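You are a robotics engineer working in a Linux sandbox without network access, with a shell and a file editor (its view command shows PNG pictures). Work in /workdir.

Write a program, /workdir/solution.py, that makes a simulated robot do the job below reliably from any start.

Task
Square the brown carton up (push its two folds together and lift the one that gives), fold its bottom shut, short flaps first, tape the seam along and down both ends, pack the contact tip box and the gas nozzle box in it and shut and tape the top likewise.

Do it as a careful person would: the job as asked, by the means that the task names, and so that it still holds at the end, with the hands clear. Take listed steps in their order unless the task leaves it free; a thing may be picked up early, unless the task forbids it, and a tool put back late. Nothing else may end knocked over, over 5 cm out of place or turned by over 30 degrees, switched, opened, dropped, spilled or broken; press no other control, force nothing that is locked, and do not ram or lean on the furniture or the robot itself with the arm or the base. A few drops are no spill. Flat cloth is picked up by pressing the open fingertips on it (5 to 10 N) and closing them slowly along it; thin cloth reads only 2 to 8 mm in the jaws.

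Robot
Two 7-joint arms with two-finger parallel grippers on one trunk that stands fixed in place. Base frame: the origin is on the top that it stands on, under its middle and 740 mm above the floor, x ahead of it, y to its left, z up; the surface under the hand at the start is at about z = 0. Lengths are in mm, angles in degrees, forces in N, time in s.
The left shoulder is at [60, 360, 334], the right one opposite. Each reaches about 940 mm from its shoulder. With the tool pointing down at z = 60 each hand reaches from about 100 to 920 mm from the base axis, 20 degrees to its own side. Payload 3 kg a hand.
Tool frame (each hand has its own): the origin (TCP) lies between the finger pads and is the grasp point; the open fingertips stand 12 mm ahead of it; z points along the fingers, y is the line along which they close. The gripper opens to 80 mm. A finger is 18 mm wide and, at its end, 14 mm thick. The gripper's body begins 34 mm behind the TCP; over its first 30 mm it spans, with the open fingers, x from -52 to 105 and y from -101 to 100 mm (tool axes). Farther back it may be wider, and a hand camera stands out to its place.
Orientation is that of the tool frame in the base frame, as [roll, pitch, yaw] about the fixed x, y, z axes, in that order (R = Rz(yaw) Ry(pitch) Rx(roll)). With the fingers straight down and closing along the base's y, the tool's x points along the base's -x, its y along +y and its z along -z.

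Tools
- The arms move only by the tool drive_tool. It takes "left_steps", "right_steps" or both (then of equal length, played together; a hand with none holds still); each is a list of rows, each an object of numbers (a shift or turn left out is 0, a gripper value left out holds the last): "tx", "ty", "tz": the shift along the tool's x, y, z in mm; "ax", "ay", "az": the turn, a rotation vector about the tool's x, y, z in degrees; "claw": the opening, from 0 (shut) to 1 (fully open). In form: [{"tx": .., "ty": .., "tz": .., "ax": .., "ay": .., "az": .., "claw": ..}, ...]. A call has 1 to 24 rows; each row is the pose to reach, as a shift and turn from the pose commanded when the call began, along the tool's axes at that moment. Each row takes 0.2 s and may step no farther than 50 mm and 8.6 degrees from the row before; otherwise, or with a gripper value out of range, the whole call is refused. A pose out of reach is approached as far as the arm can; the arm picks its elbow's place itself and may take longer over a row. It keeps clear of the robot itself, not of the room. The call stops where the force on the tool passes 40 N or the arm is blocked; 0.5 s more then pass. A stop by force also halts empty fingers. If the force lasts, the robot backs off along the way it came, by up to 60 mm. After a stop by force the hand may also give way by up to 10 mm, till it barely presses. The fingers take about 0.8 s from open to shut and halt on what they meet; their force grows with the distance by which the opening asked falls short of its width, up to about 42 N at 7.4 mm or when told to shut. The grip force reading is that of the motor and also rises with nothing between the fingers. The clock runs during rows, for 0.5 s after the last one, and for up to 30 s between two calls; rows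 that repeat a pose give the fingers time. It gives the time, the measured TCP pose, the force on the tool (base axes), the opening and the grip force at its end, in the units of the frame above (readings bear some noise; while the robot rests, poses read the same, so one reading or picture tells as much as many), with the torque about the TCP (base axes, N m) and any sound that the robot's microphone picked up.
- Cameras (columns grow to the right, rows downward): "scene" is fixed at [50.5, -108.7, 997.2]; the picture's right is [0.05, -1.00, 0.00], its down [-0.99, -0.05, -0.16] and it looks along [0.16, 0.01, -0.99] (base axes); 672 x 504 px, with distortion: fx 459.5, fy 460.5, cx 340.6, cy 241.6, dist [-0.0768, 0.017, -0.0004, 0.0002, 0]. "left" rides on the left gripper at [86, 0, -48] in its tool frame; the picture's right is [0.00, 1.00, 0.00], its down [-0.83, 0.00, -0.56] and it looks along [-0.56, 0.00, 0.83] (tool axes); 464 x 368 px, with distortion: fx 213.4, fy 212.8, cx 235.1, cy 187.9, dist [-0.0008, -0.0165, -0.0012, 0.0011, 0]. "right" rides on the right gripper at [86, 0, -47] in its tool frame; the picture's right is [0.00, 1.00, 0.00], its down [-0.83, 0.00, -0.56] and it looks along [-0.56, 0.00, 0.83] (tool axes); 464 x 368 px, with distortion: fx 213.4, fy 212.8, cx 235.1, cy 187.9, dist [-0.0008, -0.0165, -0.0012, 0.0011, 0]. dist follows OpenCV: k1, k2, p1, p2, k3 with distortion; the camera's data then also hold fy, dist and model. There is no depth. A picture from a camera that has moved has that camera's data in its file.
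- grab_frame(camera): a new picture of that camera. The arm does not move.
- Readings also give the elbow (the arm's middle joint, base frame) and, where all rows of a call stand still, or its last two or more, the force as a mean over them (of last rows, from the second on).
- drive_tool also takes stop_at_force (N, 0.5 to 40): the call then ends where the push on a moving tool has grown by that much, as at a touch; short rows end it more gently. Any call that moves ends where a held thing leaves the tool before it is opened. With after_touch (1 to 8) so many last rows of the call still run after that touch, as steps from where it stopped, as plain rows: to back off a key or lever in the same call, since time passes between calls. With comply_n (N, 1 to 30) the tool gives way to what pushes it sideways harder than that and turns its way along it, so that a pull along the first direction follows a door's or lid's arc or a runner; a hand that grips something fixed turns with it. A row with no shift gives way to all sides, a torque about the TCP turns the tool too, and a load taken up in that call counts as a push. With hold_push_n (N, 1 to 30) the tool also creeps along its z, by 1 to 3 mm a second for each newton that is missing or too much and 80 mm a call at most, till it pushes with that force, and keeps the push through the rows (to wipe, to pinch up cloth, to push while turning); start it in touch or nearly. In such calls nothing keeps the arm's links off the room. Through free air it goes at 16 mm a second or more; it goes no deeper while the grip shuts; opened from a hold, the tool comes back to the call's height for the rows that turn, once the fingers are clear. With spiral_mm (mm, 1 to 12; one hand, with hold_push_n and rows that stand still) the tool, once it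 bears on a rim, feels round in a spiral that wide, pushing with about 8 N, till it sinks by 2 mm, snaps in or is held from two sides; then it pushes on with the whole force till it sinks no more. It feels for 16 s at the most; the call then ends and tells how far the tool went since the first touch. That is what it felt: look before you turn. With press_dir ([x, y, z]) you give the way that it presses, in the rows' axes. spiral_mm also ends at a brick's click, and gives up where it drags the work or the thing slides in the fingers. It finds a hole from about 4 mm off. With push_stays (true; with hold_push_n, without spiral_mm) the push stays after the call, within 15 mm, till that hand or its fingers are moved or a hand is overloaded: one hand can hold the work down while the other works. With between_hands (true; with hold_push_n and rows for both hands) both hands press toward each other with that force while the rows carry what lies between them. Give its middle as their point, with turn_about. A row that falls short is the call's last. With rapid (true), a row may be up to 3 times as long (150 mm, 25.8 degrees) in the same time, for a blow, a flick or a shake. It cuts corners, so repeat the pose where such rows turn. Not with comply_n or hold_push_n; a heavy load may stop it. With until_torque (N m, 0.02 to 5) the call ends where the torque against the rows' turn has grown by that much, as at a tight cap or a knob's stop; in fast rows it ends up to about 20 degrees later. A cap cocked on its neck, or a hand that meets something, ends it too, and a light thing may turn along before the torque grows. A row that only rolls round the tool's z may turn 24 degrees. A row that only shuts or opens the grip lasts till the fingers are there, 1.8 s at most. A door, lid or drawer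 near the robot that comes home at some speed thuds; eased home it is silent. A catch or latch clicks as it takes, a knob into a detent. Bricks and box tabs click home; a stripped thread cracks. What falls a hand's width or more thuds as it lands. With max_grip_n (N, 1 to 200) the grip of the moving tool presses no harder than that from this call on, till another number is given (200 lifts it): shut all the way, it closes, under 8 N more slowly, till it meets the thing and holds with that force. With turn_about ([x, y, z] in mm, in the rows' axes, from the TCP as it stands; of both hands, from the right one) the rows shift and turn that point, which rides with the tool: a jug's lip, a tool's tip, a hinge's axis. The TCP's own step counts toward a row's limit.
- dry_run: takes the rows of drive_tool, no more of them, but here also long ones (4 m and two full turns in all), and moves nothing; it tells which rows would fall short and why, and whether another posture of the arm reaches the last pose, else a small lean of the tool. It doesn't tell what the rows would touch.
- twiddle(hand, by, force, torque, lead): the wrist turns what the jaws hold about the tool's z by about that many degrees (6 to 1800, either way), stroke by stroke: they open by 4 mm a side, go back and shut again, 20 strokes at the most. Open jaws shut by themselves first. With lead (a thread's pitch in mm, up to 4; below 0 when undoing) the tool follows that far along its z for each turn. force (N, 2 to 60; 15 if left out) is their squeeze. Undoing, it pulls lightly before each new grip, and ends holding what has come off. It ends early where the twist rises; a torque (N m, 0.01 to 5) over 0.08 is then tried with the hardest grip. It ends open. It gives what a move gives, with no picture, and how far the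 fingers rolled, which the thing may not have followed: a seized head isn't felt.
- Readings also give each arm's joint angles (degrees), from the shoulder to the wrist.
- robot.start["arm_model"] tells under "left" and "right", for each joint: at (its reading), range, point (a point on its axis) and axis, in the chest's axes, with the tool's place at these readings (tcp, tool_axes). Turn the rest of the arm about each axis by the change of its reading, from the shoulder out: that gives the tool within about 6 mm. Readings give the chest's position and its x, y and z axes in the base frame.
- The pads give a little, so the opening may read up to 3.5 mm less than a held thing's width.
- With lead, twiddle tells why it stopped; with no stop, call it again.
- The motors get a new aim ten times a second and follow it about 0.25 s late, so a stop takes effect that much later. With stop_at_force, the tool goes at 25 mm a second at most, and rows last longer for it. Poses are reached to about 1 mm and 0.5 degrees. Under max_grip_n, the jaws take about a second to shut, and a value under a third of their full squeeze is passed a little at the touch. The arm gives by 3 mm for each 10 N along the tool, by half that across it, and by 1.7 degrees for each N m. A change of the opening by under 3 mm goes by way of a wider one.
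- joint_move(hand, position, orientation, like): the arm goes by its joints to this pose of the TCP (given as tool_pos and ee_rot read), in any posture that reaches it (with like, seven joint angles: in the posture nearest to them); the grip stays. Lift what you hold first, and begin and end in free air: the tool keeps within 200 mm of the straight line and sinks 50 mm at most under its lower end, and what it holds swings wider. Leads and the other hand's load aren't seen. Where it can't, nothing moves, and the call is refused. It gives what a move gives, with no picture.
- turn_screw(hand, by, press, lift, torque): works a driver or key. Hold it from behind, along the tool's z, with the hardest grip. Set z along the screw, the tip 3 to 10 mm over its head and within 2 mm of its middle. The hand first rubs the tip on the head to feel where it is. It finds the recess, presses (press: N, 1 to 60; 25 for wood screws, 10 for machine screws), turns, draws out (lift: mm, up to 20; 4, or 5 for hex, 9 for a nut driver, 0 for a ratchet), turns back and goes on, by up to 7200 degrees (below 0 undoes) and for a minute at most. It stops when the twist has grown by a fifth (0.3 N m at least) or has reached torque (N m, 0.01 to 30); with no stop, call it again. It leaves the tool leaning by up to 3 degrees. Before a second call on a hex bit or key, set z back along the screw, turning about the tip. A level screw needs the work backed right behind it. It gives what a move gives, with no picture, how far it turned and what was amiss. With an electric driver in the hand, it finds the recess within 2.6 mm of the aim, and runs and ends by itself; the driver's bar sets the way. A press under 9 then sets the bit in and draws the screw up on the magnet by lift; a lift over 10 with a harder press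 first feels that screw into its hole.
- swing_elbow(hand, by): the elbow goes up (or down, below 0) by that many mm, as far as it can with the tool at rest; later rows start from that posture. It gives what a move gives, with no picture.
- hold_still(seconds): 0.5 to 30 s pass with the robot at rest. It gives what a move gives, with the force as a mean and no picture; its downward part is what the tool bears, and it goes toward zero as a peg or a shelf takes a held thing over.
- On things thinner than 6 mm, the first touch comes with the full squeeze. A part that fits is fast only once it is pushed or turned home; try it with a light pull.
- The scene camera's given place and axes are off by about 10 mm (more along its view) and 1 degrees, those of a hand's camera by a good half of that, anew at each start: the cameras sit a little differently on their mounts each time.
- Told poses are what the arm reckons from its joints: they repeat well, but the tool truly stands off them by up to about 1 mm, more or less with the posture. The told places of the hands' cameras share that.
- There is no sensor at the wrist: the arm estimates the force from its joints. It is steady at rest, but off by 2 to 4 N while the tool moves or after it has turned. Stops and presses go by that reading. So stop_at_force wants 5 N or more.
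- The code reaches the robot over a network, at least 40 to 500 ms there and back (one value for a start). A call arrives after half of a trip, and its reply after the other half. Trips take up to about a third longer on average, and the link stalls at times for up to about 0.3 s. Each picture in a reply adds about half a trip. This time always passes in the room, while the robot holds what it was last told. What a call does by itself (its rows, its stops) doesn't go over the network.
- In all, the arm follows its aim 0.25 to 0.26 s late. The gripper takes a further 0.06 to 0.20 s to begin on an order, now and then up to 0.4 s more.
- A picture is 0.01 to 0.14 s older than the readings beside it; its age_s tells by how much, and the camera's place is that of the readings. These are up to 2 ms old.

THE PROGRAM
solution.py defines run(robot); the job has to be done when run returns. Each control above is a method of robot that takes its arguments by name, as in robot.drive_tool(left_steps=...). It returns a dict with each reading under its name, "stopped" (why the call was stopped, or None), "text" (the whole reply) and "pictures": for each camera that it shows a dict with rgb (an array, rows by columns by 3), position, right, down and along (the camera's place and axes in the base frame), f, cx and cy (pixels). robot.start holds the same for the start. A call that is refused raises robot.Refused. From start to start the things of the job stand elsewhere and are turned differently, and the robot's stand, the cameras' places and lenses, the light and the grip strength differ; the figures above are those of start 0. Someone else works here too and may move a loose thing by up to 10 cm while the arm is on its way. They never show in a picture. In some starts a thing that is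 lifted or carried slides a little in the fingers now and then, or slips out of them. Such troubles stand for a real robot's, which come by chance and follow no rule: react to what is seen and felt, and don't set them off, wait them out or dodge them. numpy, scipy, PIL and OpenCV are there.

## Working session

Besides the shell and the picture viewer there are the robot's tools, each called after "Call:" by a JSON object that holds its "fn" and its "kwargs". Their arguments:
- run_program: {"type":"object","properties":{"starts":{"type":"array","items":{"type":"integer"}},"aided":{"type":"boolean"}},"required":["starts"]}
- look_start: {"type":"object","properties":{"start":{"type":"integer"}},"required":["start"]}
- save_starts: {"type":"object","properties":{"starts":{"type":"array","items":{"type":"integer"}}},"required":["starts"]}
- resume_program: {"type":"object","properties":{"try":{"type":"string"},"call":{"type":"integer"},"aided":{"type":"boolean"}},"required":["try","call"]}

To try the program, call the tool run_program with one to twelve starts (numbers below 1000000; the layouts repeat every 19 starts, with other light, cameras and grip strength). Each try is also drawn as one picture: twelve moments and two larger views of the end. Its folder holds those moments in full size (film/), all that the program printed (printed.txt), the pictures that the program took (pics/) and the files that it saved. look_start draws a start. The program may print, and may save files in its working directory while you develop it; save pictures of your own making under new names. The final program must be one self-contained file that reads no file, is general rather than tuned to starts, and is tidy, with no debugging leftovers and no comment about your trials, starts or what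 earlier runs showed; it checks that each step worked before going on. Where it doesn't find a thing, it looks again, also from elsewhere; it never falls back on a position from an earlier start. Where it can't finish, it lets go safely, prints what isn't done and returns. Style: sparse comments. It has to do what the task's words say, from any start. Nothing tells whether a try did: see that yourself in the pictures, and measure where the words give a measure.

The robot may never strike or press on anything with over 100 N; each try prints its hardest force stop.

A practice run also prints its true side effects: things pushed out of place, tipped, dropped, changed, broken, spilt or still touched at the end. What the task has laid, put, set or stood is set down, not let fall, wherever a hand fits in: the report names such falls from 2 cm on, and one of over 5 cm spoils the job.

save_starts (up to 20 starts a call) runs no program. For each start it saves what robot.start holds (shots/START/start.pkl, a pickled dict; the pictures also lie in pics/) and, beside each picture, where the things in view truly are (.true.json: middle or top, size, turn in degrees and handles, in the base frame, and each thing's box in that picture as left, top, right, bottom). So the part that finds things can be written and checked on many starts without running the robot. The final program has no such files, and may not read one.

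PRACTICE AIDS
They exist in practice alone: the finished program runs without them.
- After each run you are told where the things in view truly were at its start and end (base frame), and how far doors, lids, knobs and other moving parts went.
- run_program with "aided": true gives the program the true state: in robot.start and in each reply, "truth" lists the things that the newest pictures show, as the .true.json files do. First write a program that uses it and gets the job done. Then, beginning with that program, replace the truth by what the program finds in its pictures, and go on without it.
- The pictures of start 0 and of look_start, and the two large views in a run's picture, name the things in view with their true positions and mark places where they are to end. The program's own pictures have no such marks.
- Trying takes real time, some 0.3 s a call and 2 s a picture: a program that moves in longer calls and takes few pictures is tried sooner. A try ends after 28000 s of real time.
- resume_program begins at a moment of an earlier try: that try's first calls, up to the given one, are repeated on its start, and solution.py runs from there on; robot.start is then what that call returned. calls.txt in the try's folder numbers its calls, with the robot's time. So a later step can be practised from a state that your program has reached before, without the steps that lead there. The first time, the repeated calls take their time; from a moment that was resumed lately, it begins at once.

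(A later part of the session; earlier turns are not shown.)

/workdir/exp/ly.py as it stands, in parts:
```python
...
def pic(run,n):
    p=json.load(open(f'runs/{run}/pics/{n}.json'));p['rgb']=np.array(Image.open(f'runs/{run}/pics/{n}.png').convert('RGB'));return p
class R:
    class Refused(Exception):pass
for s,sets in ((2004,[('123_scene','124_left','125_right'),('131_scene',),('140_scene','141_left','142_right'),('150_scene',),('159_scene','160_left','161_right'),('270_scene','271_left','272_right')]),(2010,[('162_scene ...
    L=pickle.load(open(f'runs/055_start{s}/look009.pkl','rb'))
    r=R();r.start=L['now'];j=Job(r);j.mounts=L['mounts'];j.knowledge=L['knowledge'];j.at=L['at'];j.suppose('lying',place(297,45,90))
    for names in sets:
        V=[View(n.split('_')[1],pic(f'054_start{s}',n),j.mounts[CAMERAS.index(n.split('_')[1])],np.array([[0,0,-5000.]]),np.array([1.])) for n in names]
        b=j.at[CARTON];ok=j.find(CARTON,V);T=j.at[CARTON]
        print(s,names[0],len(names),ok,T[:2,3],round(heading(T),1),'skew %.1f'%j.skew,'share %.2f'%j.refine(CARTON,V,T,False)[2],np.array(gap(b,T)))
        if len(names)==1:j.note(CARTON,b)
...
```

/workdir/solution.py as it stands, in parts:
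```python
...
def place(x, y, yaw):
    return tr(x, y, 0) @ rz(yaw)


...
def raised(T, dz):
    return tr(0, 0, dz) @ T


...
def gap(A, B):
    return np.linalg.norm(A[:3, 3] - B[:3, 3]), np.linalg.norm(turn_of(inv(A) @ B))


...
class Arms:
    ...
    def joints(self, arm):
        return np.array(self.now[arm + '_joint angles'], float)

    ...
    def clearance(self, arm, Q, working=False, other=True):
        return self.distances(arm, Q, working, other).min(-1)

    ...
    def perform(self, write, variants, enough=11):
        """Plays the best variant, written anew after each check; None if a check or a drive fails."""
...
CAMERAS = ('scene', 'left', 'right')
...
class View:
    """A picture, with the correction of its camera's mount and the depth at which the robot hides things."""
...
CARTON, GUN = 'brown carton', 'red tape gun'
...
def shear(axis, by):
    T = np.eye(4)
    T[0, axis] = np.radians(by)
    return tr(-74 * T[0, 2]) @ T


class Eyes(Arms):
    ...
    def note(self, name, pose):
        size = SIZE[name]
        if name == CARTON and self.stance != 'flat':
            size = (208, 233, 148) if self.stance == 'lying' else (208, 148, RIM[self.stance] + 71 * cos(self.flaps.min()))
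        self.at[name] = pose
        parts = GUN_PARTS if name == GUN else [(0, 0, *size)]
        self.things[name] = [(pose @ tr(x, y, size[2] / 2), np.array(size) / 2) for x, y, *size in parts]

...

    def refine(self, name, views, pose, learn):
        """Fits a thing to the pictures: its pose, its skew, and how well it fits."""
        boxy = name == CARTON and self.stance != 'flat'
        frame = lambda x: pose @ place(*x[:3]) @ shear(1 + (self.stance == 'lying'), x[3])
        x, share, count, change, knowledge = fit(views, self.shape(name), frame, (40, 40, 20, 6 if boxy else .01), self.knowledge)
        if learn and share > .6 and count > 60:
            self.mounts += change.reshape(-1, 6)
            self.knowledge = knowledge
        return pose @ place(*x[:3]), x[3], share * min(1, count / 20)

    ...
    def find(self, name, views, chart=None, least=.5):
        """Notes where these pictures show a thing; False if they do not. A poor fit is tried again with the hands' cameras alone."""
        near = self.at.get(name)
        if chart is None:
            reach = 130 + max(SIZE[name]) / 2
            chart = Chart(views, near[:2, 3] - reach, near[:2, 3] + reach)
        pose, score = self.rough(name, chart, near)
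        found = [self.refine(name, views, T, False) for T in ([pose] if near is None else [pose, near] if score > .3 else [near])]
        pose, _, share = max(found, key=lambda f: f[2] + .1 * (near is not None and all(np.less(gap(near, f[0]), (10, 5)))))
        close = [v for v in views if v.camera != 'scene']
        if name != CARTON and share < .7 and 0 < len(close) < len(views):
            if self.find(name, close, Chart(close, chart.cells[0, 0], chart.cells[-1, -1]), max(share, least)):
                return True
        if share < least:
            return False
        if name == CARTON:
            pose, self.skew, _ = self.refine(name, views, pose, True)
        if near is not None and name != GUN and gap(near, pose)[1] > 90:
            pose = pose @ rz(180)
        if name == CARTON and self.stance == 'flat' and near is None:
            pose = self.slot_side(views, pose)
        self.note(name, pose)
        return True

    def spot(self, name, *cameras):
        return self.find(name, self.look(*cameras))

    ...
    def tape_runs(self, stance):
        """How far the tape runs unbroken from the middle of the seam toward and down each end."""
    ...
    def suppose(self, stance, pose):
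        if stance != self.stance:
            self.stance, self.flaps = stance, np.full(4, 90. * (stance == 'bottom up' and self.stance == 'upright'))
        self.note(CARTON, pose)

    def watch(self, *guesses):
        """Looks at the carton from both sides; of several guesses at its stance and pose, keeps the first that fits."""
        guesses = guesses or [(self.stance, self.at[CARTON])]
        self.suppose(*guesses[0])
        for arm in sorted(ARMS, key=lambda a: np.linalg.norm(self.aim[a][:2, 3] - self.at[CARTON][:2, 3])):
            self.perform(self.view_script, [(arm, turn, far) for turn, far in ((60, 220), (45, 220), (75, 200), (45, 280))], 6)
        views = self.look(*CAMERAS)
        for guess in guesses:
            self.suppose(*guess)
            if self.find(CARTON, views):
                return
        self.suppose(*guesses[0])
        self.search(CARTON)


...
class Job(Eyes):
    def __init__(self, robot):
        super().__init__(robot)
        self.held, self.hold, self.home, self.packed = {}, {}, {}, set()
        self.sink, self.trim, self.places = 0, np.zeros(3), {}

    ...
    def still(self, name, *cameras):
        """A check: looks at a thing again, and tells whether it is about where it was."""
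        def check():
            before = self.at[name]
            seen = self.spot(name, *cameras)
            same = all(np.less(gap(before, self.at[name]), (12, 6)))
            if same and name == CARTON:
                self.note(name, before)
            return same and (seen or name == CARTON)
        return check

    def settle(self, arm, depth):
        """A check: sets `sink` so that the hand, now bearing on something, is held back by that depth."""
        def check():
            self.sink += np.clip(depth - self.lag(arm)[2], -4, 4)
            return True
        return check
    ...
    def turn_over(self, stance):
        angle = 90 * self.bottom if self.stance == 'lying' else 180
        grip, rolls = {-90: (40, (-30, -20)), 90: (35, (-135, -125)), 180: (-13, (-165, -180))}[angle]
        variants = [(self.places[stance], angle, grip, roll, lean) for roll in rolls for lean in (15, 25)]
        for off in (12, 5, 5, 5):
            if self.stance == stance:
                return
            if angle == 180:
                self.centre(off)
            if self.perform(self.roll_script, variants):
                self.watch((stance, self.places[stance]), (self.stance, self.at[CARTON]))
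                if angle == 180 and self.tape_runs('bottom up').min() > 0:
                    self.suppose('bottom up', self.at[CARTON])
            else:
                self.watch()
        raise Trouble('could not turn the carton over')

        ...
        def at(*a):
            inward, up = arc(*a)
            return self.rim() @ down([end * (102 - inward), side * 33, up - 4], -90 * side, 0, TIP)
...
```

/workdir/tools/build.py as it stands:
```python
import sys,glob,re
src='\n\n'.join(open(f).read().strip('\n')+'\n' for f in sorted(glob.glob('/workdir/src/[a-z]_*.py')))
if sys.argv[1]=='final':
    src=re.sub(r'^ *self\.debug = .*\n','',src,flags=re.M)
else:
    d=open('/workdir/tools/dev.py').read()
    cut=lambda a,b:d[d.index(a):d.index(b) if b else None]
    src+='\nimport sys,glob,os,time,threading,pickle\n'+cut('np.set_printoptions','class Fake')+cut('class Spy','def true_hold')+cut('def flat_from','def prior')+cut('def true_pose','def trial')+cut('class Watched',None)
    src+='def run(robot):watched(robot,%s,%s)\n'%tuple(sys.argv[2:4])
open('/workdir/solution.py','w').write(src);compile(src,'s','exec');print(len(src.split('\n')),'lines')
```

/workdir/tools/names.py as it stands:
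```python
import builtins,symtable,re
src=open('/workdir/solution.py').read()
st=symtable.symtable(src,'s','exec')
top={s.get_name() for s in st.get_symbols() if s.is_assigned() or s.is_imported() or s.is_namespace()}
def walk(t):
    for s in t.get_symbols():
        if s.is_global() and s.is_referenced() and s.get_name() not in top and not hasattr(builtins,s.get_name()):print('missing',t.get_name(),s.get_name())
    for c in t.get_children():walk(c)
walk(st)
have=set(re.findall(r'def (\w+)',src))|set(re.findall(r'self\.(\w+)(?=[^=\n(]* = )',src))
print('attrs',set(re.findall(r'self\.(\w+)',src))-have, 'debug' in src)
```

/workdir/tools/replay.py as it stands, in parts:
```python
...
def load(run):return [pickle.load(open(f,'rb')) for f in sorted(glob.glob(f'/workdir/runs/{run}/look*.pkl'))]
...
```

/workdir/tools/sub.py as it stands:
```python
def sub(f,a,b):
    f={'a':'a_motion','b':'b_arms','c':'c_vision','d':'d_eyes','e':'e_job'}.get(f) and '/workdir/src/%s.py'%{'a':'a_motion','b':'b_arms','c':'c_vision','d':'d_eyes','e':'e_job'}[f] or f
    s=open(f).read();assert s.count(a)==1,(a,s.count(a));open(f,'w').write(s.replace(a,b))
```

View /workdir/m.png

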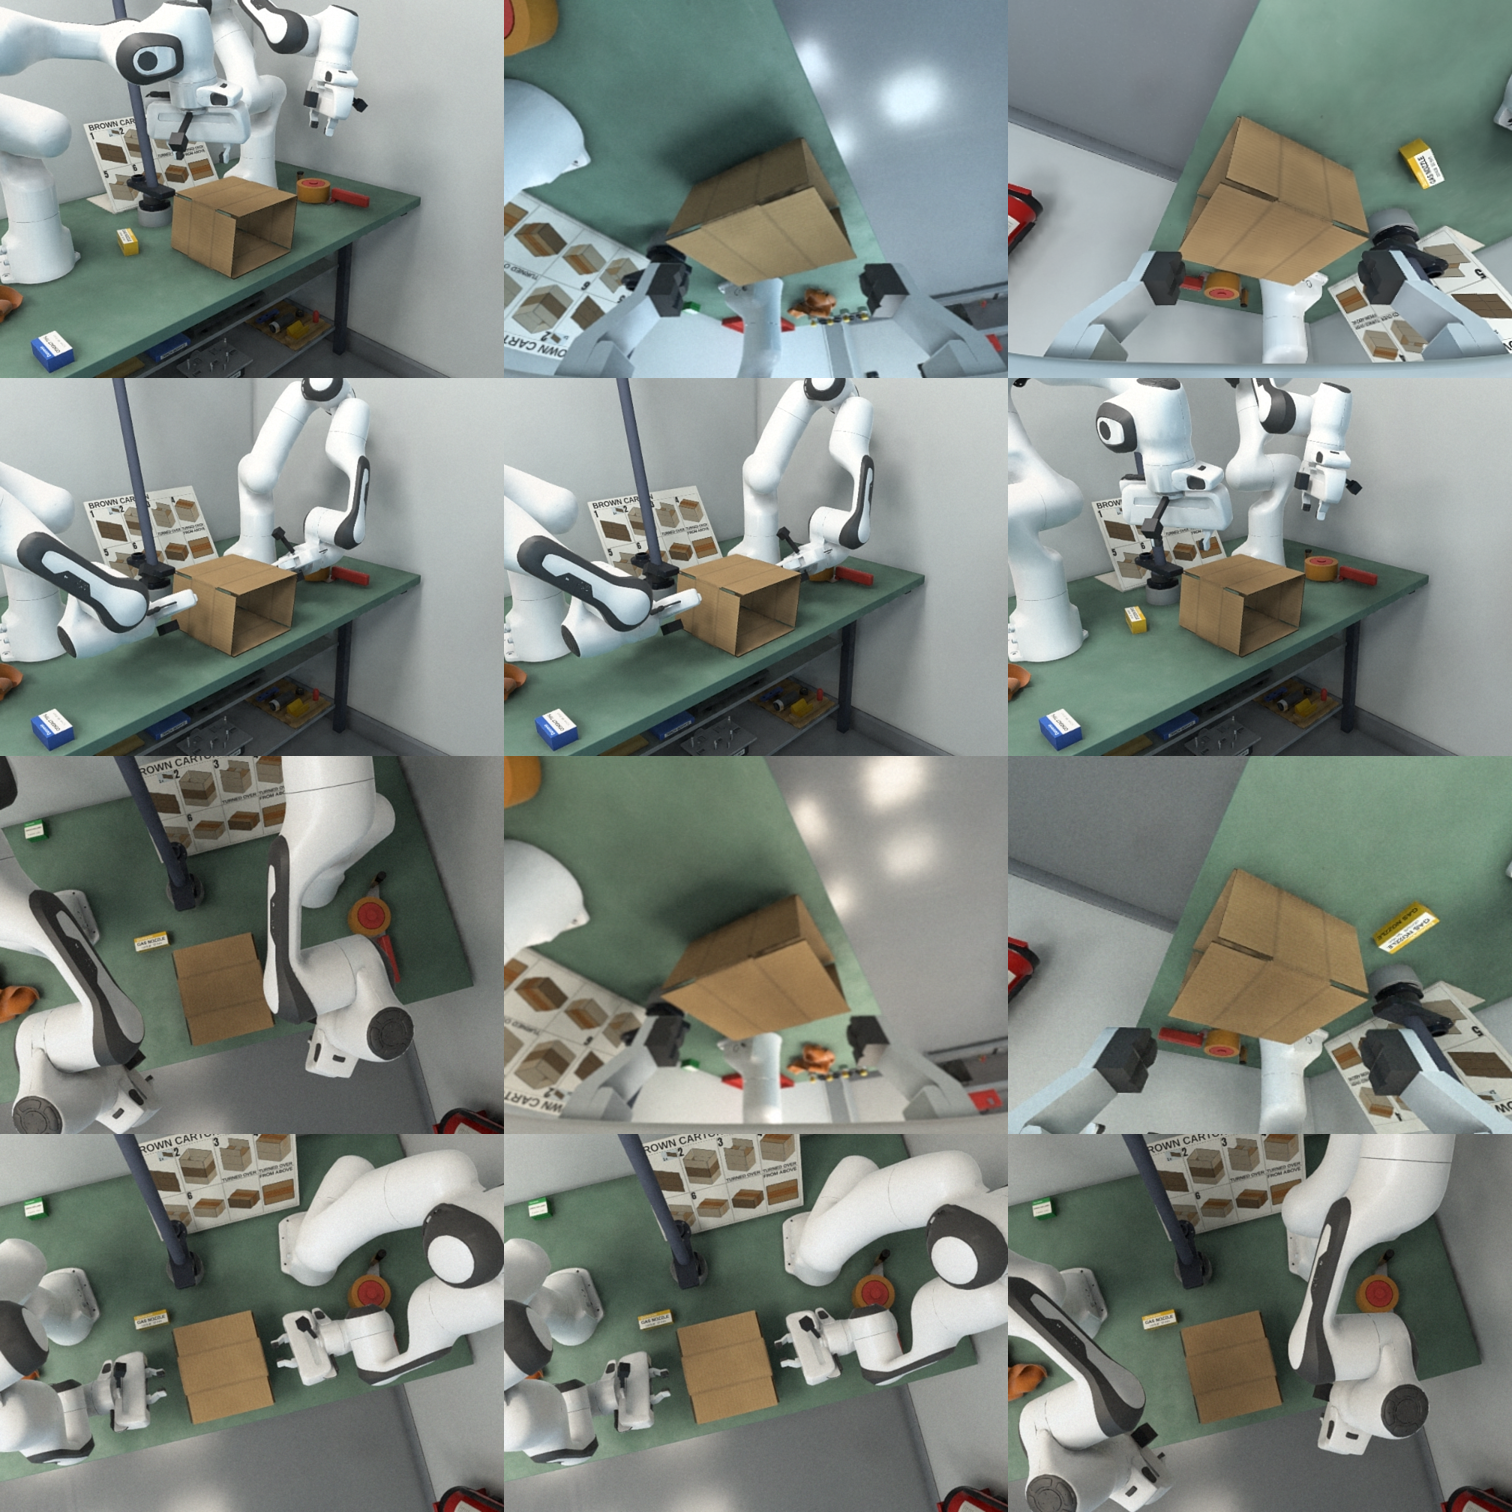

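```bash
cd /workdir && cp -r src src_D && cat > /tmp/ed.py <<'E'
exec(open('/workdir/tools/sub.py').read())
sub('d',"def refine(self, name, views, pose, learn):","def refine(self, name, views, pose, skew, learn):")
sub('d',"shear(1 + (self.stance == 'lying'), x[3])","shear(1 + (self.stance == 'lying'), skew + x[3])")
sub('d',"return pose @ place(*x[:3]), x[3], share","return pose @ place(*x[:3]), skew + x[3], share")
sub('d',"""        found = [self.refine(name, views, T, False) for T in ([pose] if near is None else [pose, near] if score > .3 else [near])]
        pose, _, share = max(""","""        poses = [pose] if near is None else [pose, near] if score > .3 else [near]
        leaning = name == CARTON and self.stance == 'lying'
        found = [self.refine(name, views, T, skew, False) for T in poses for skew in ((0, 10, -10) if leaning else (0,))]
        pose, skew, share = max(""")
sub('d',"self.refine(name, views, pose, True)","self.refine(name, views, pose, skew * leaning, True)")
sub('e',"""and tells whether it is about where it was.\"\"\"
        def check():
            before = self.at[name]
            seen = self.spot(name, *cameras)
            same = all(np.less(gap(before, self.at[name]), (12, 6)))
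            if same and name == CARTON:
                self.note(name, before)
""","""and tells whether it is about where it was.

        An alarm about the carton that a closer look has since refuted is not raised again.\"\"\"
        alike = lambda A, B: all(np.less(gap(A, B), (12, 6)))

        def check():
            before = self.at[name]
            seen = self.spot(name, *cameras)
            same = alike(before, self.at[name])
            if name == CARTON:
                same = same or bool(self.alarm) and all(map(alike, self.alarm, (before, self.at[name])))
                self.alarm = () if same else (before, self.at[name])
                if same:
                    self.note(name, before)
""")
sub('e',"self.sink, self.trim, self.places = 0, np.zeros(3), {}","self.sink, self.trim, self.places, self.alarm = 0, np.zeros(3), {}, ()")
sub('e',"""            if self.perform(self.roll_script, variants):
                self.watch((stance, self.places[stance]), (self.stance, self.at[CARTON]))
                if angle == 180 and self.tape_runs('bottom up').min() > 0:
                    self.suppose('bottom up', self.at[CARTON])
            else:
                self.watch()
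""","""            before = self.at[CARTON]
            if self.perform(self.roll_script, variants):
                self.watch((stance, self.places[stance]), (self.stance, self.at[CARTON]))
                if angle == 180 and self.tape_runs('bottom up').min() > 0:
                    self.suppose('bottom up', self.at[CARTON])
            else:
                self.watch((self.stance, before), (self.stance, self.at[CARTON]))
""")
E
python3 /tmp/ed.py && python3 tools/build.py final && python3 tools/names.py && sed -i 's/j.refine(CARTON,V,T,False)/j.refine(CARTON,V,T,j.skew,False)/' exp/ly.py && python3 exp/ly.py; grep -n "refine(" solution.py
```

```text
1654 lines
attrs set() False
2004 123_scene 3 True [298.1  35.5] 90.7 skew 8.5 share 0.58 [9.6 0.7]
2004 131_scene 1 True [312.  -30.9] 91.2 skew -0.2 share 0.74 [67.9  0.5]
2004 140_scene 3 True [298.5  36.4] 90.4 skew 9.2 share 0.59 [1.  0.3]
2004 150_scene 1 True [311.4 -30.5] 91.0 skew -0.1 share 0.76 [68.1  0.7]
2004 159_scene 3 True [298.7  36.4] 90.3 skew 9.1 share 0.59 [0.1 0. ]
2004 270_scene 3 False [298.7  36.4] 90.3 skew 9.1 share 0.46 [0. 0.]
2010 162_scene 3 True [297.2  39.6] 90.3 skew 10.3 share 0.77 [5.4 0.3]
2010 169_scene 1 True [297.   39.7] 90.2 skew 10.0 share 0.79 [0.2 0.1]
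2010 176_scene 3 True [297.2  39.4] 90.3 skew 10.1 share 0.81 [0.2 0. ]
2010 184_scene 1 True [297.1  39.7] 90.2 skew 10.0 share 0.79 [0.3 0.1]
2010 190_scene 3 True [297.2  39.4] 90.3 skew 10.1 share 0.80 [0. 0.]
2010 198_scene 1 True [297.1  39.9] 90.2 skew 10.0 share 0.78 [0.5 0.1]
868:    def refine(self, name, views, pose, skew, learn):
898:        found = [self.refine(name, views, T, skew, False) for T in poses for skew in ((0, 10, -10) if leaning else (0,))]
907:            pose, self.skew, _ = self.refine(name, views, pose, skew * leaning, True)
```

```bash
cd /workdir && python3 - <<'E'
exec(open('/workdir/tools/sub.py').read())
sub('d',"self.refine(name, views, pose, skew * leaning, True)","self.refine(name, views, pose, skew * leaning, len(views) > 1 or gap(near, pose)[0] < 12)")
E
python3 tools/build.py final && python3 tools/names.py && cp solution.py final_E.py; for r in 054 052; do for d in runs/${r}_*; do echo $d $(stat -c %y $d/solution.py $d/pics/000_scene.png $d/pics/008_right.png $d/film.png 2>/dev/null | cut -c12-19); done; done; python3 exp/ly.py | head -3
```

```text
1654 lines
attrs set() False
runs/054_start2001 01:53:44 00:00:00 00:00:00 00:00:00
runs/054_start2002 01:53:12 00:00:00 00:00:00 00:00:00
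runs/054_start2003 01:53:41 00:00:00 00:00:00 00:00:00
runs/054_start2004 01:54:06 00:00:00 00:00:00 00:00:00
runs/054_start2005 01:53:44 00:00:00 00:00:00 00:00:00
runs/054_start2006 01:53:16 00:00:00 00:00:00 00:00:00
runs/054_start2007 01:54:08 00:00:00 00:00:00 00:00:00
runs/054_start2008 01:53:45 00:00:00 00:00:00 00:00:00
runs/054_start2009 01:53:11 00:00:00 00:00:00 00:00:00
runs/054_start2010 01:53:15 00:00:00 00:00:00 00:00:00
runs/052_start304 00:50:33 00:00:00 00:00:00 00:00:00
runs/052_start324 00:50:35 00:00:00 00:00:00 00:00:00
runs/052_start349 00:50:02 00:00:00 00:00:00 00:00:00
runs/052_start369 00:50:04 00:00:00 00:00:00 00:00:00
runs/052_start392 00:50:33 00:00:00 00:00:00 00:00:00
runs/052_start412 00:50:34 00:00:00 00:00:00
runs/052_start435 00:49:37 00:00:00 00:00:00 00:00:00
runs/052_start448 00:49:37 00:00:00 00:00:00 00:00:00
runs/052_start474 00:49:37 00:00:00 00:00:00 00:00:00
runs/052_start479 00:50:04 00:00:00 00:00:00
runs/052_start510 00:50:04 00:00:00 00:00:00 00:00:00
runs/052_start518 00:49:36 00:00:00 00:00:00 00:00:00
2004 123_scene 3 True [298.1  35.5] 90.7 skew 8.5 share 0.58 [9.6 0.7]
2004 131_scene 1 True [312.  -30.9] 91.2 skew -0.2 share 0.75 [67.9  0.5]
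2004 140_scene 3 True [298.5  36.4] 90.4 skew 9.2 share 0.59 [1.  0.3]
```

```bash
cd /workdir && python3 - <<'E'
exec(open('/workdir/tools/sub.py').read())
sub('d',"""        self.suppose(*guesses[0])
        for arm in sorted(""","""        self.suppose(*guesses[0])
        half = self.things[CARTON][0][1]
        self.things[CARTON] += [(raised(pose, half[2]), half) for stance, pose in guesses[1:] if stance == self.stance]
        for arm in sorted(""")
E
python3 tools/build.py final && python3 tools/names.py && cp solution.py final_E.py; grep -n -A3 "^def raised" solution.py
cat > exp/ly2.py <<'E'
src=open('/workdir/exp/ly.py').read();exec(src[:src.index('for s,sets')])
s=2004;L=pickle.load(open(f'runs/055_start{s}/look009.pkl','rb'))
r=R();r.start=L['now'];j=Job(r);j.mounts=L['mounts'];j.knowledge=L['knowledge'];j.at=L['at'];j.suppose('lying',place(297,45,90))
def look(*c):
    names=('131_scene',) if len(c)==1 else ('123_scene','124_left','125_right')
    return [View(n.split('_')[1],pic(f'054_start{s}',n),j.mounts[CAMERAS.index(n.split('_')[1])],np.array([[0,0,-5000.]]),np.array([1.])) for n in names]
j.look=look
def perform(*a):print('  boxes',[b[0][:3,3] for b in j.things[CARTON]],j.clearance('left',j.joints('left')))
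j.perform=perform
j.watch()
for _ in range(3):
    b=j.at[CARTON];ok=j.still(CARTON,'scene')();print(ok,j.at[CARTON][:2,3])
    if not ok:j.watch((j.stance,b),(j.stance,j.at[CARTON]));print(j.at[CARTON][:2,3])
E
python3 exp/ly2.py; python3 exp/ends.py 054 >/dev/null 2>&1
```

```text
1656 lines
attrs set() False
72:def raised(T, dz):
73-    return tr(0, 0, dz) @ T
74-
75-
  boxes [array([297.,  45.,  74.])] -6.676759003979313
  boxes [array([297.,  45.,  74.])] -6.676759003979313
False [312.  -30.9]
  boxes [array([298.1,  35.5,  74. ]), array([312. , -30.9,  74. ])] -2.9791438338276492
  boxes [array([298.1,  35.5,  74. ]), array([312. , -30.9,  74. ])] -2.9791438338276492
[298.1  35.5]
True [298.1  35.5]
False [312. -31.]
  boxes [array([298.1,  35.5,  74. ]), array([312., -31.,  74.])] -2.9824555150328926
  boxes [array([298.1,  35.5,  74. ]), array([312., -31.,  74.])] -2.9824555150328926
[298.1  35.3]
```

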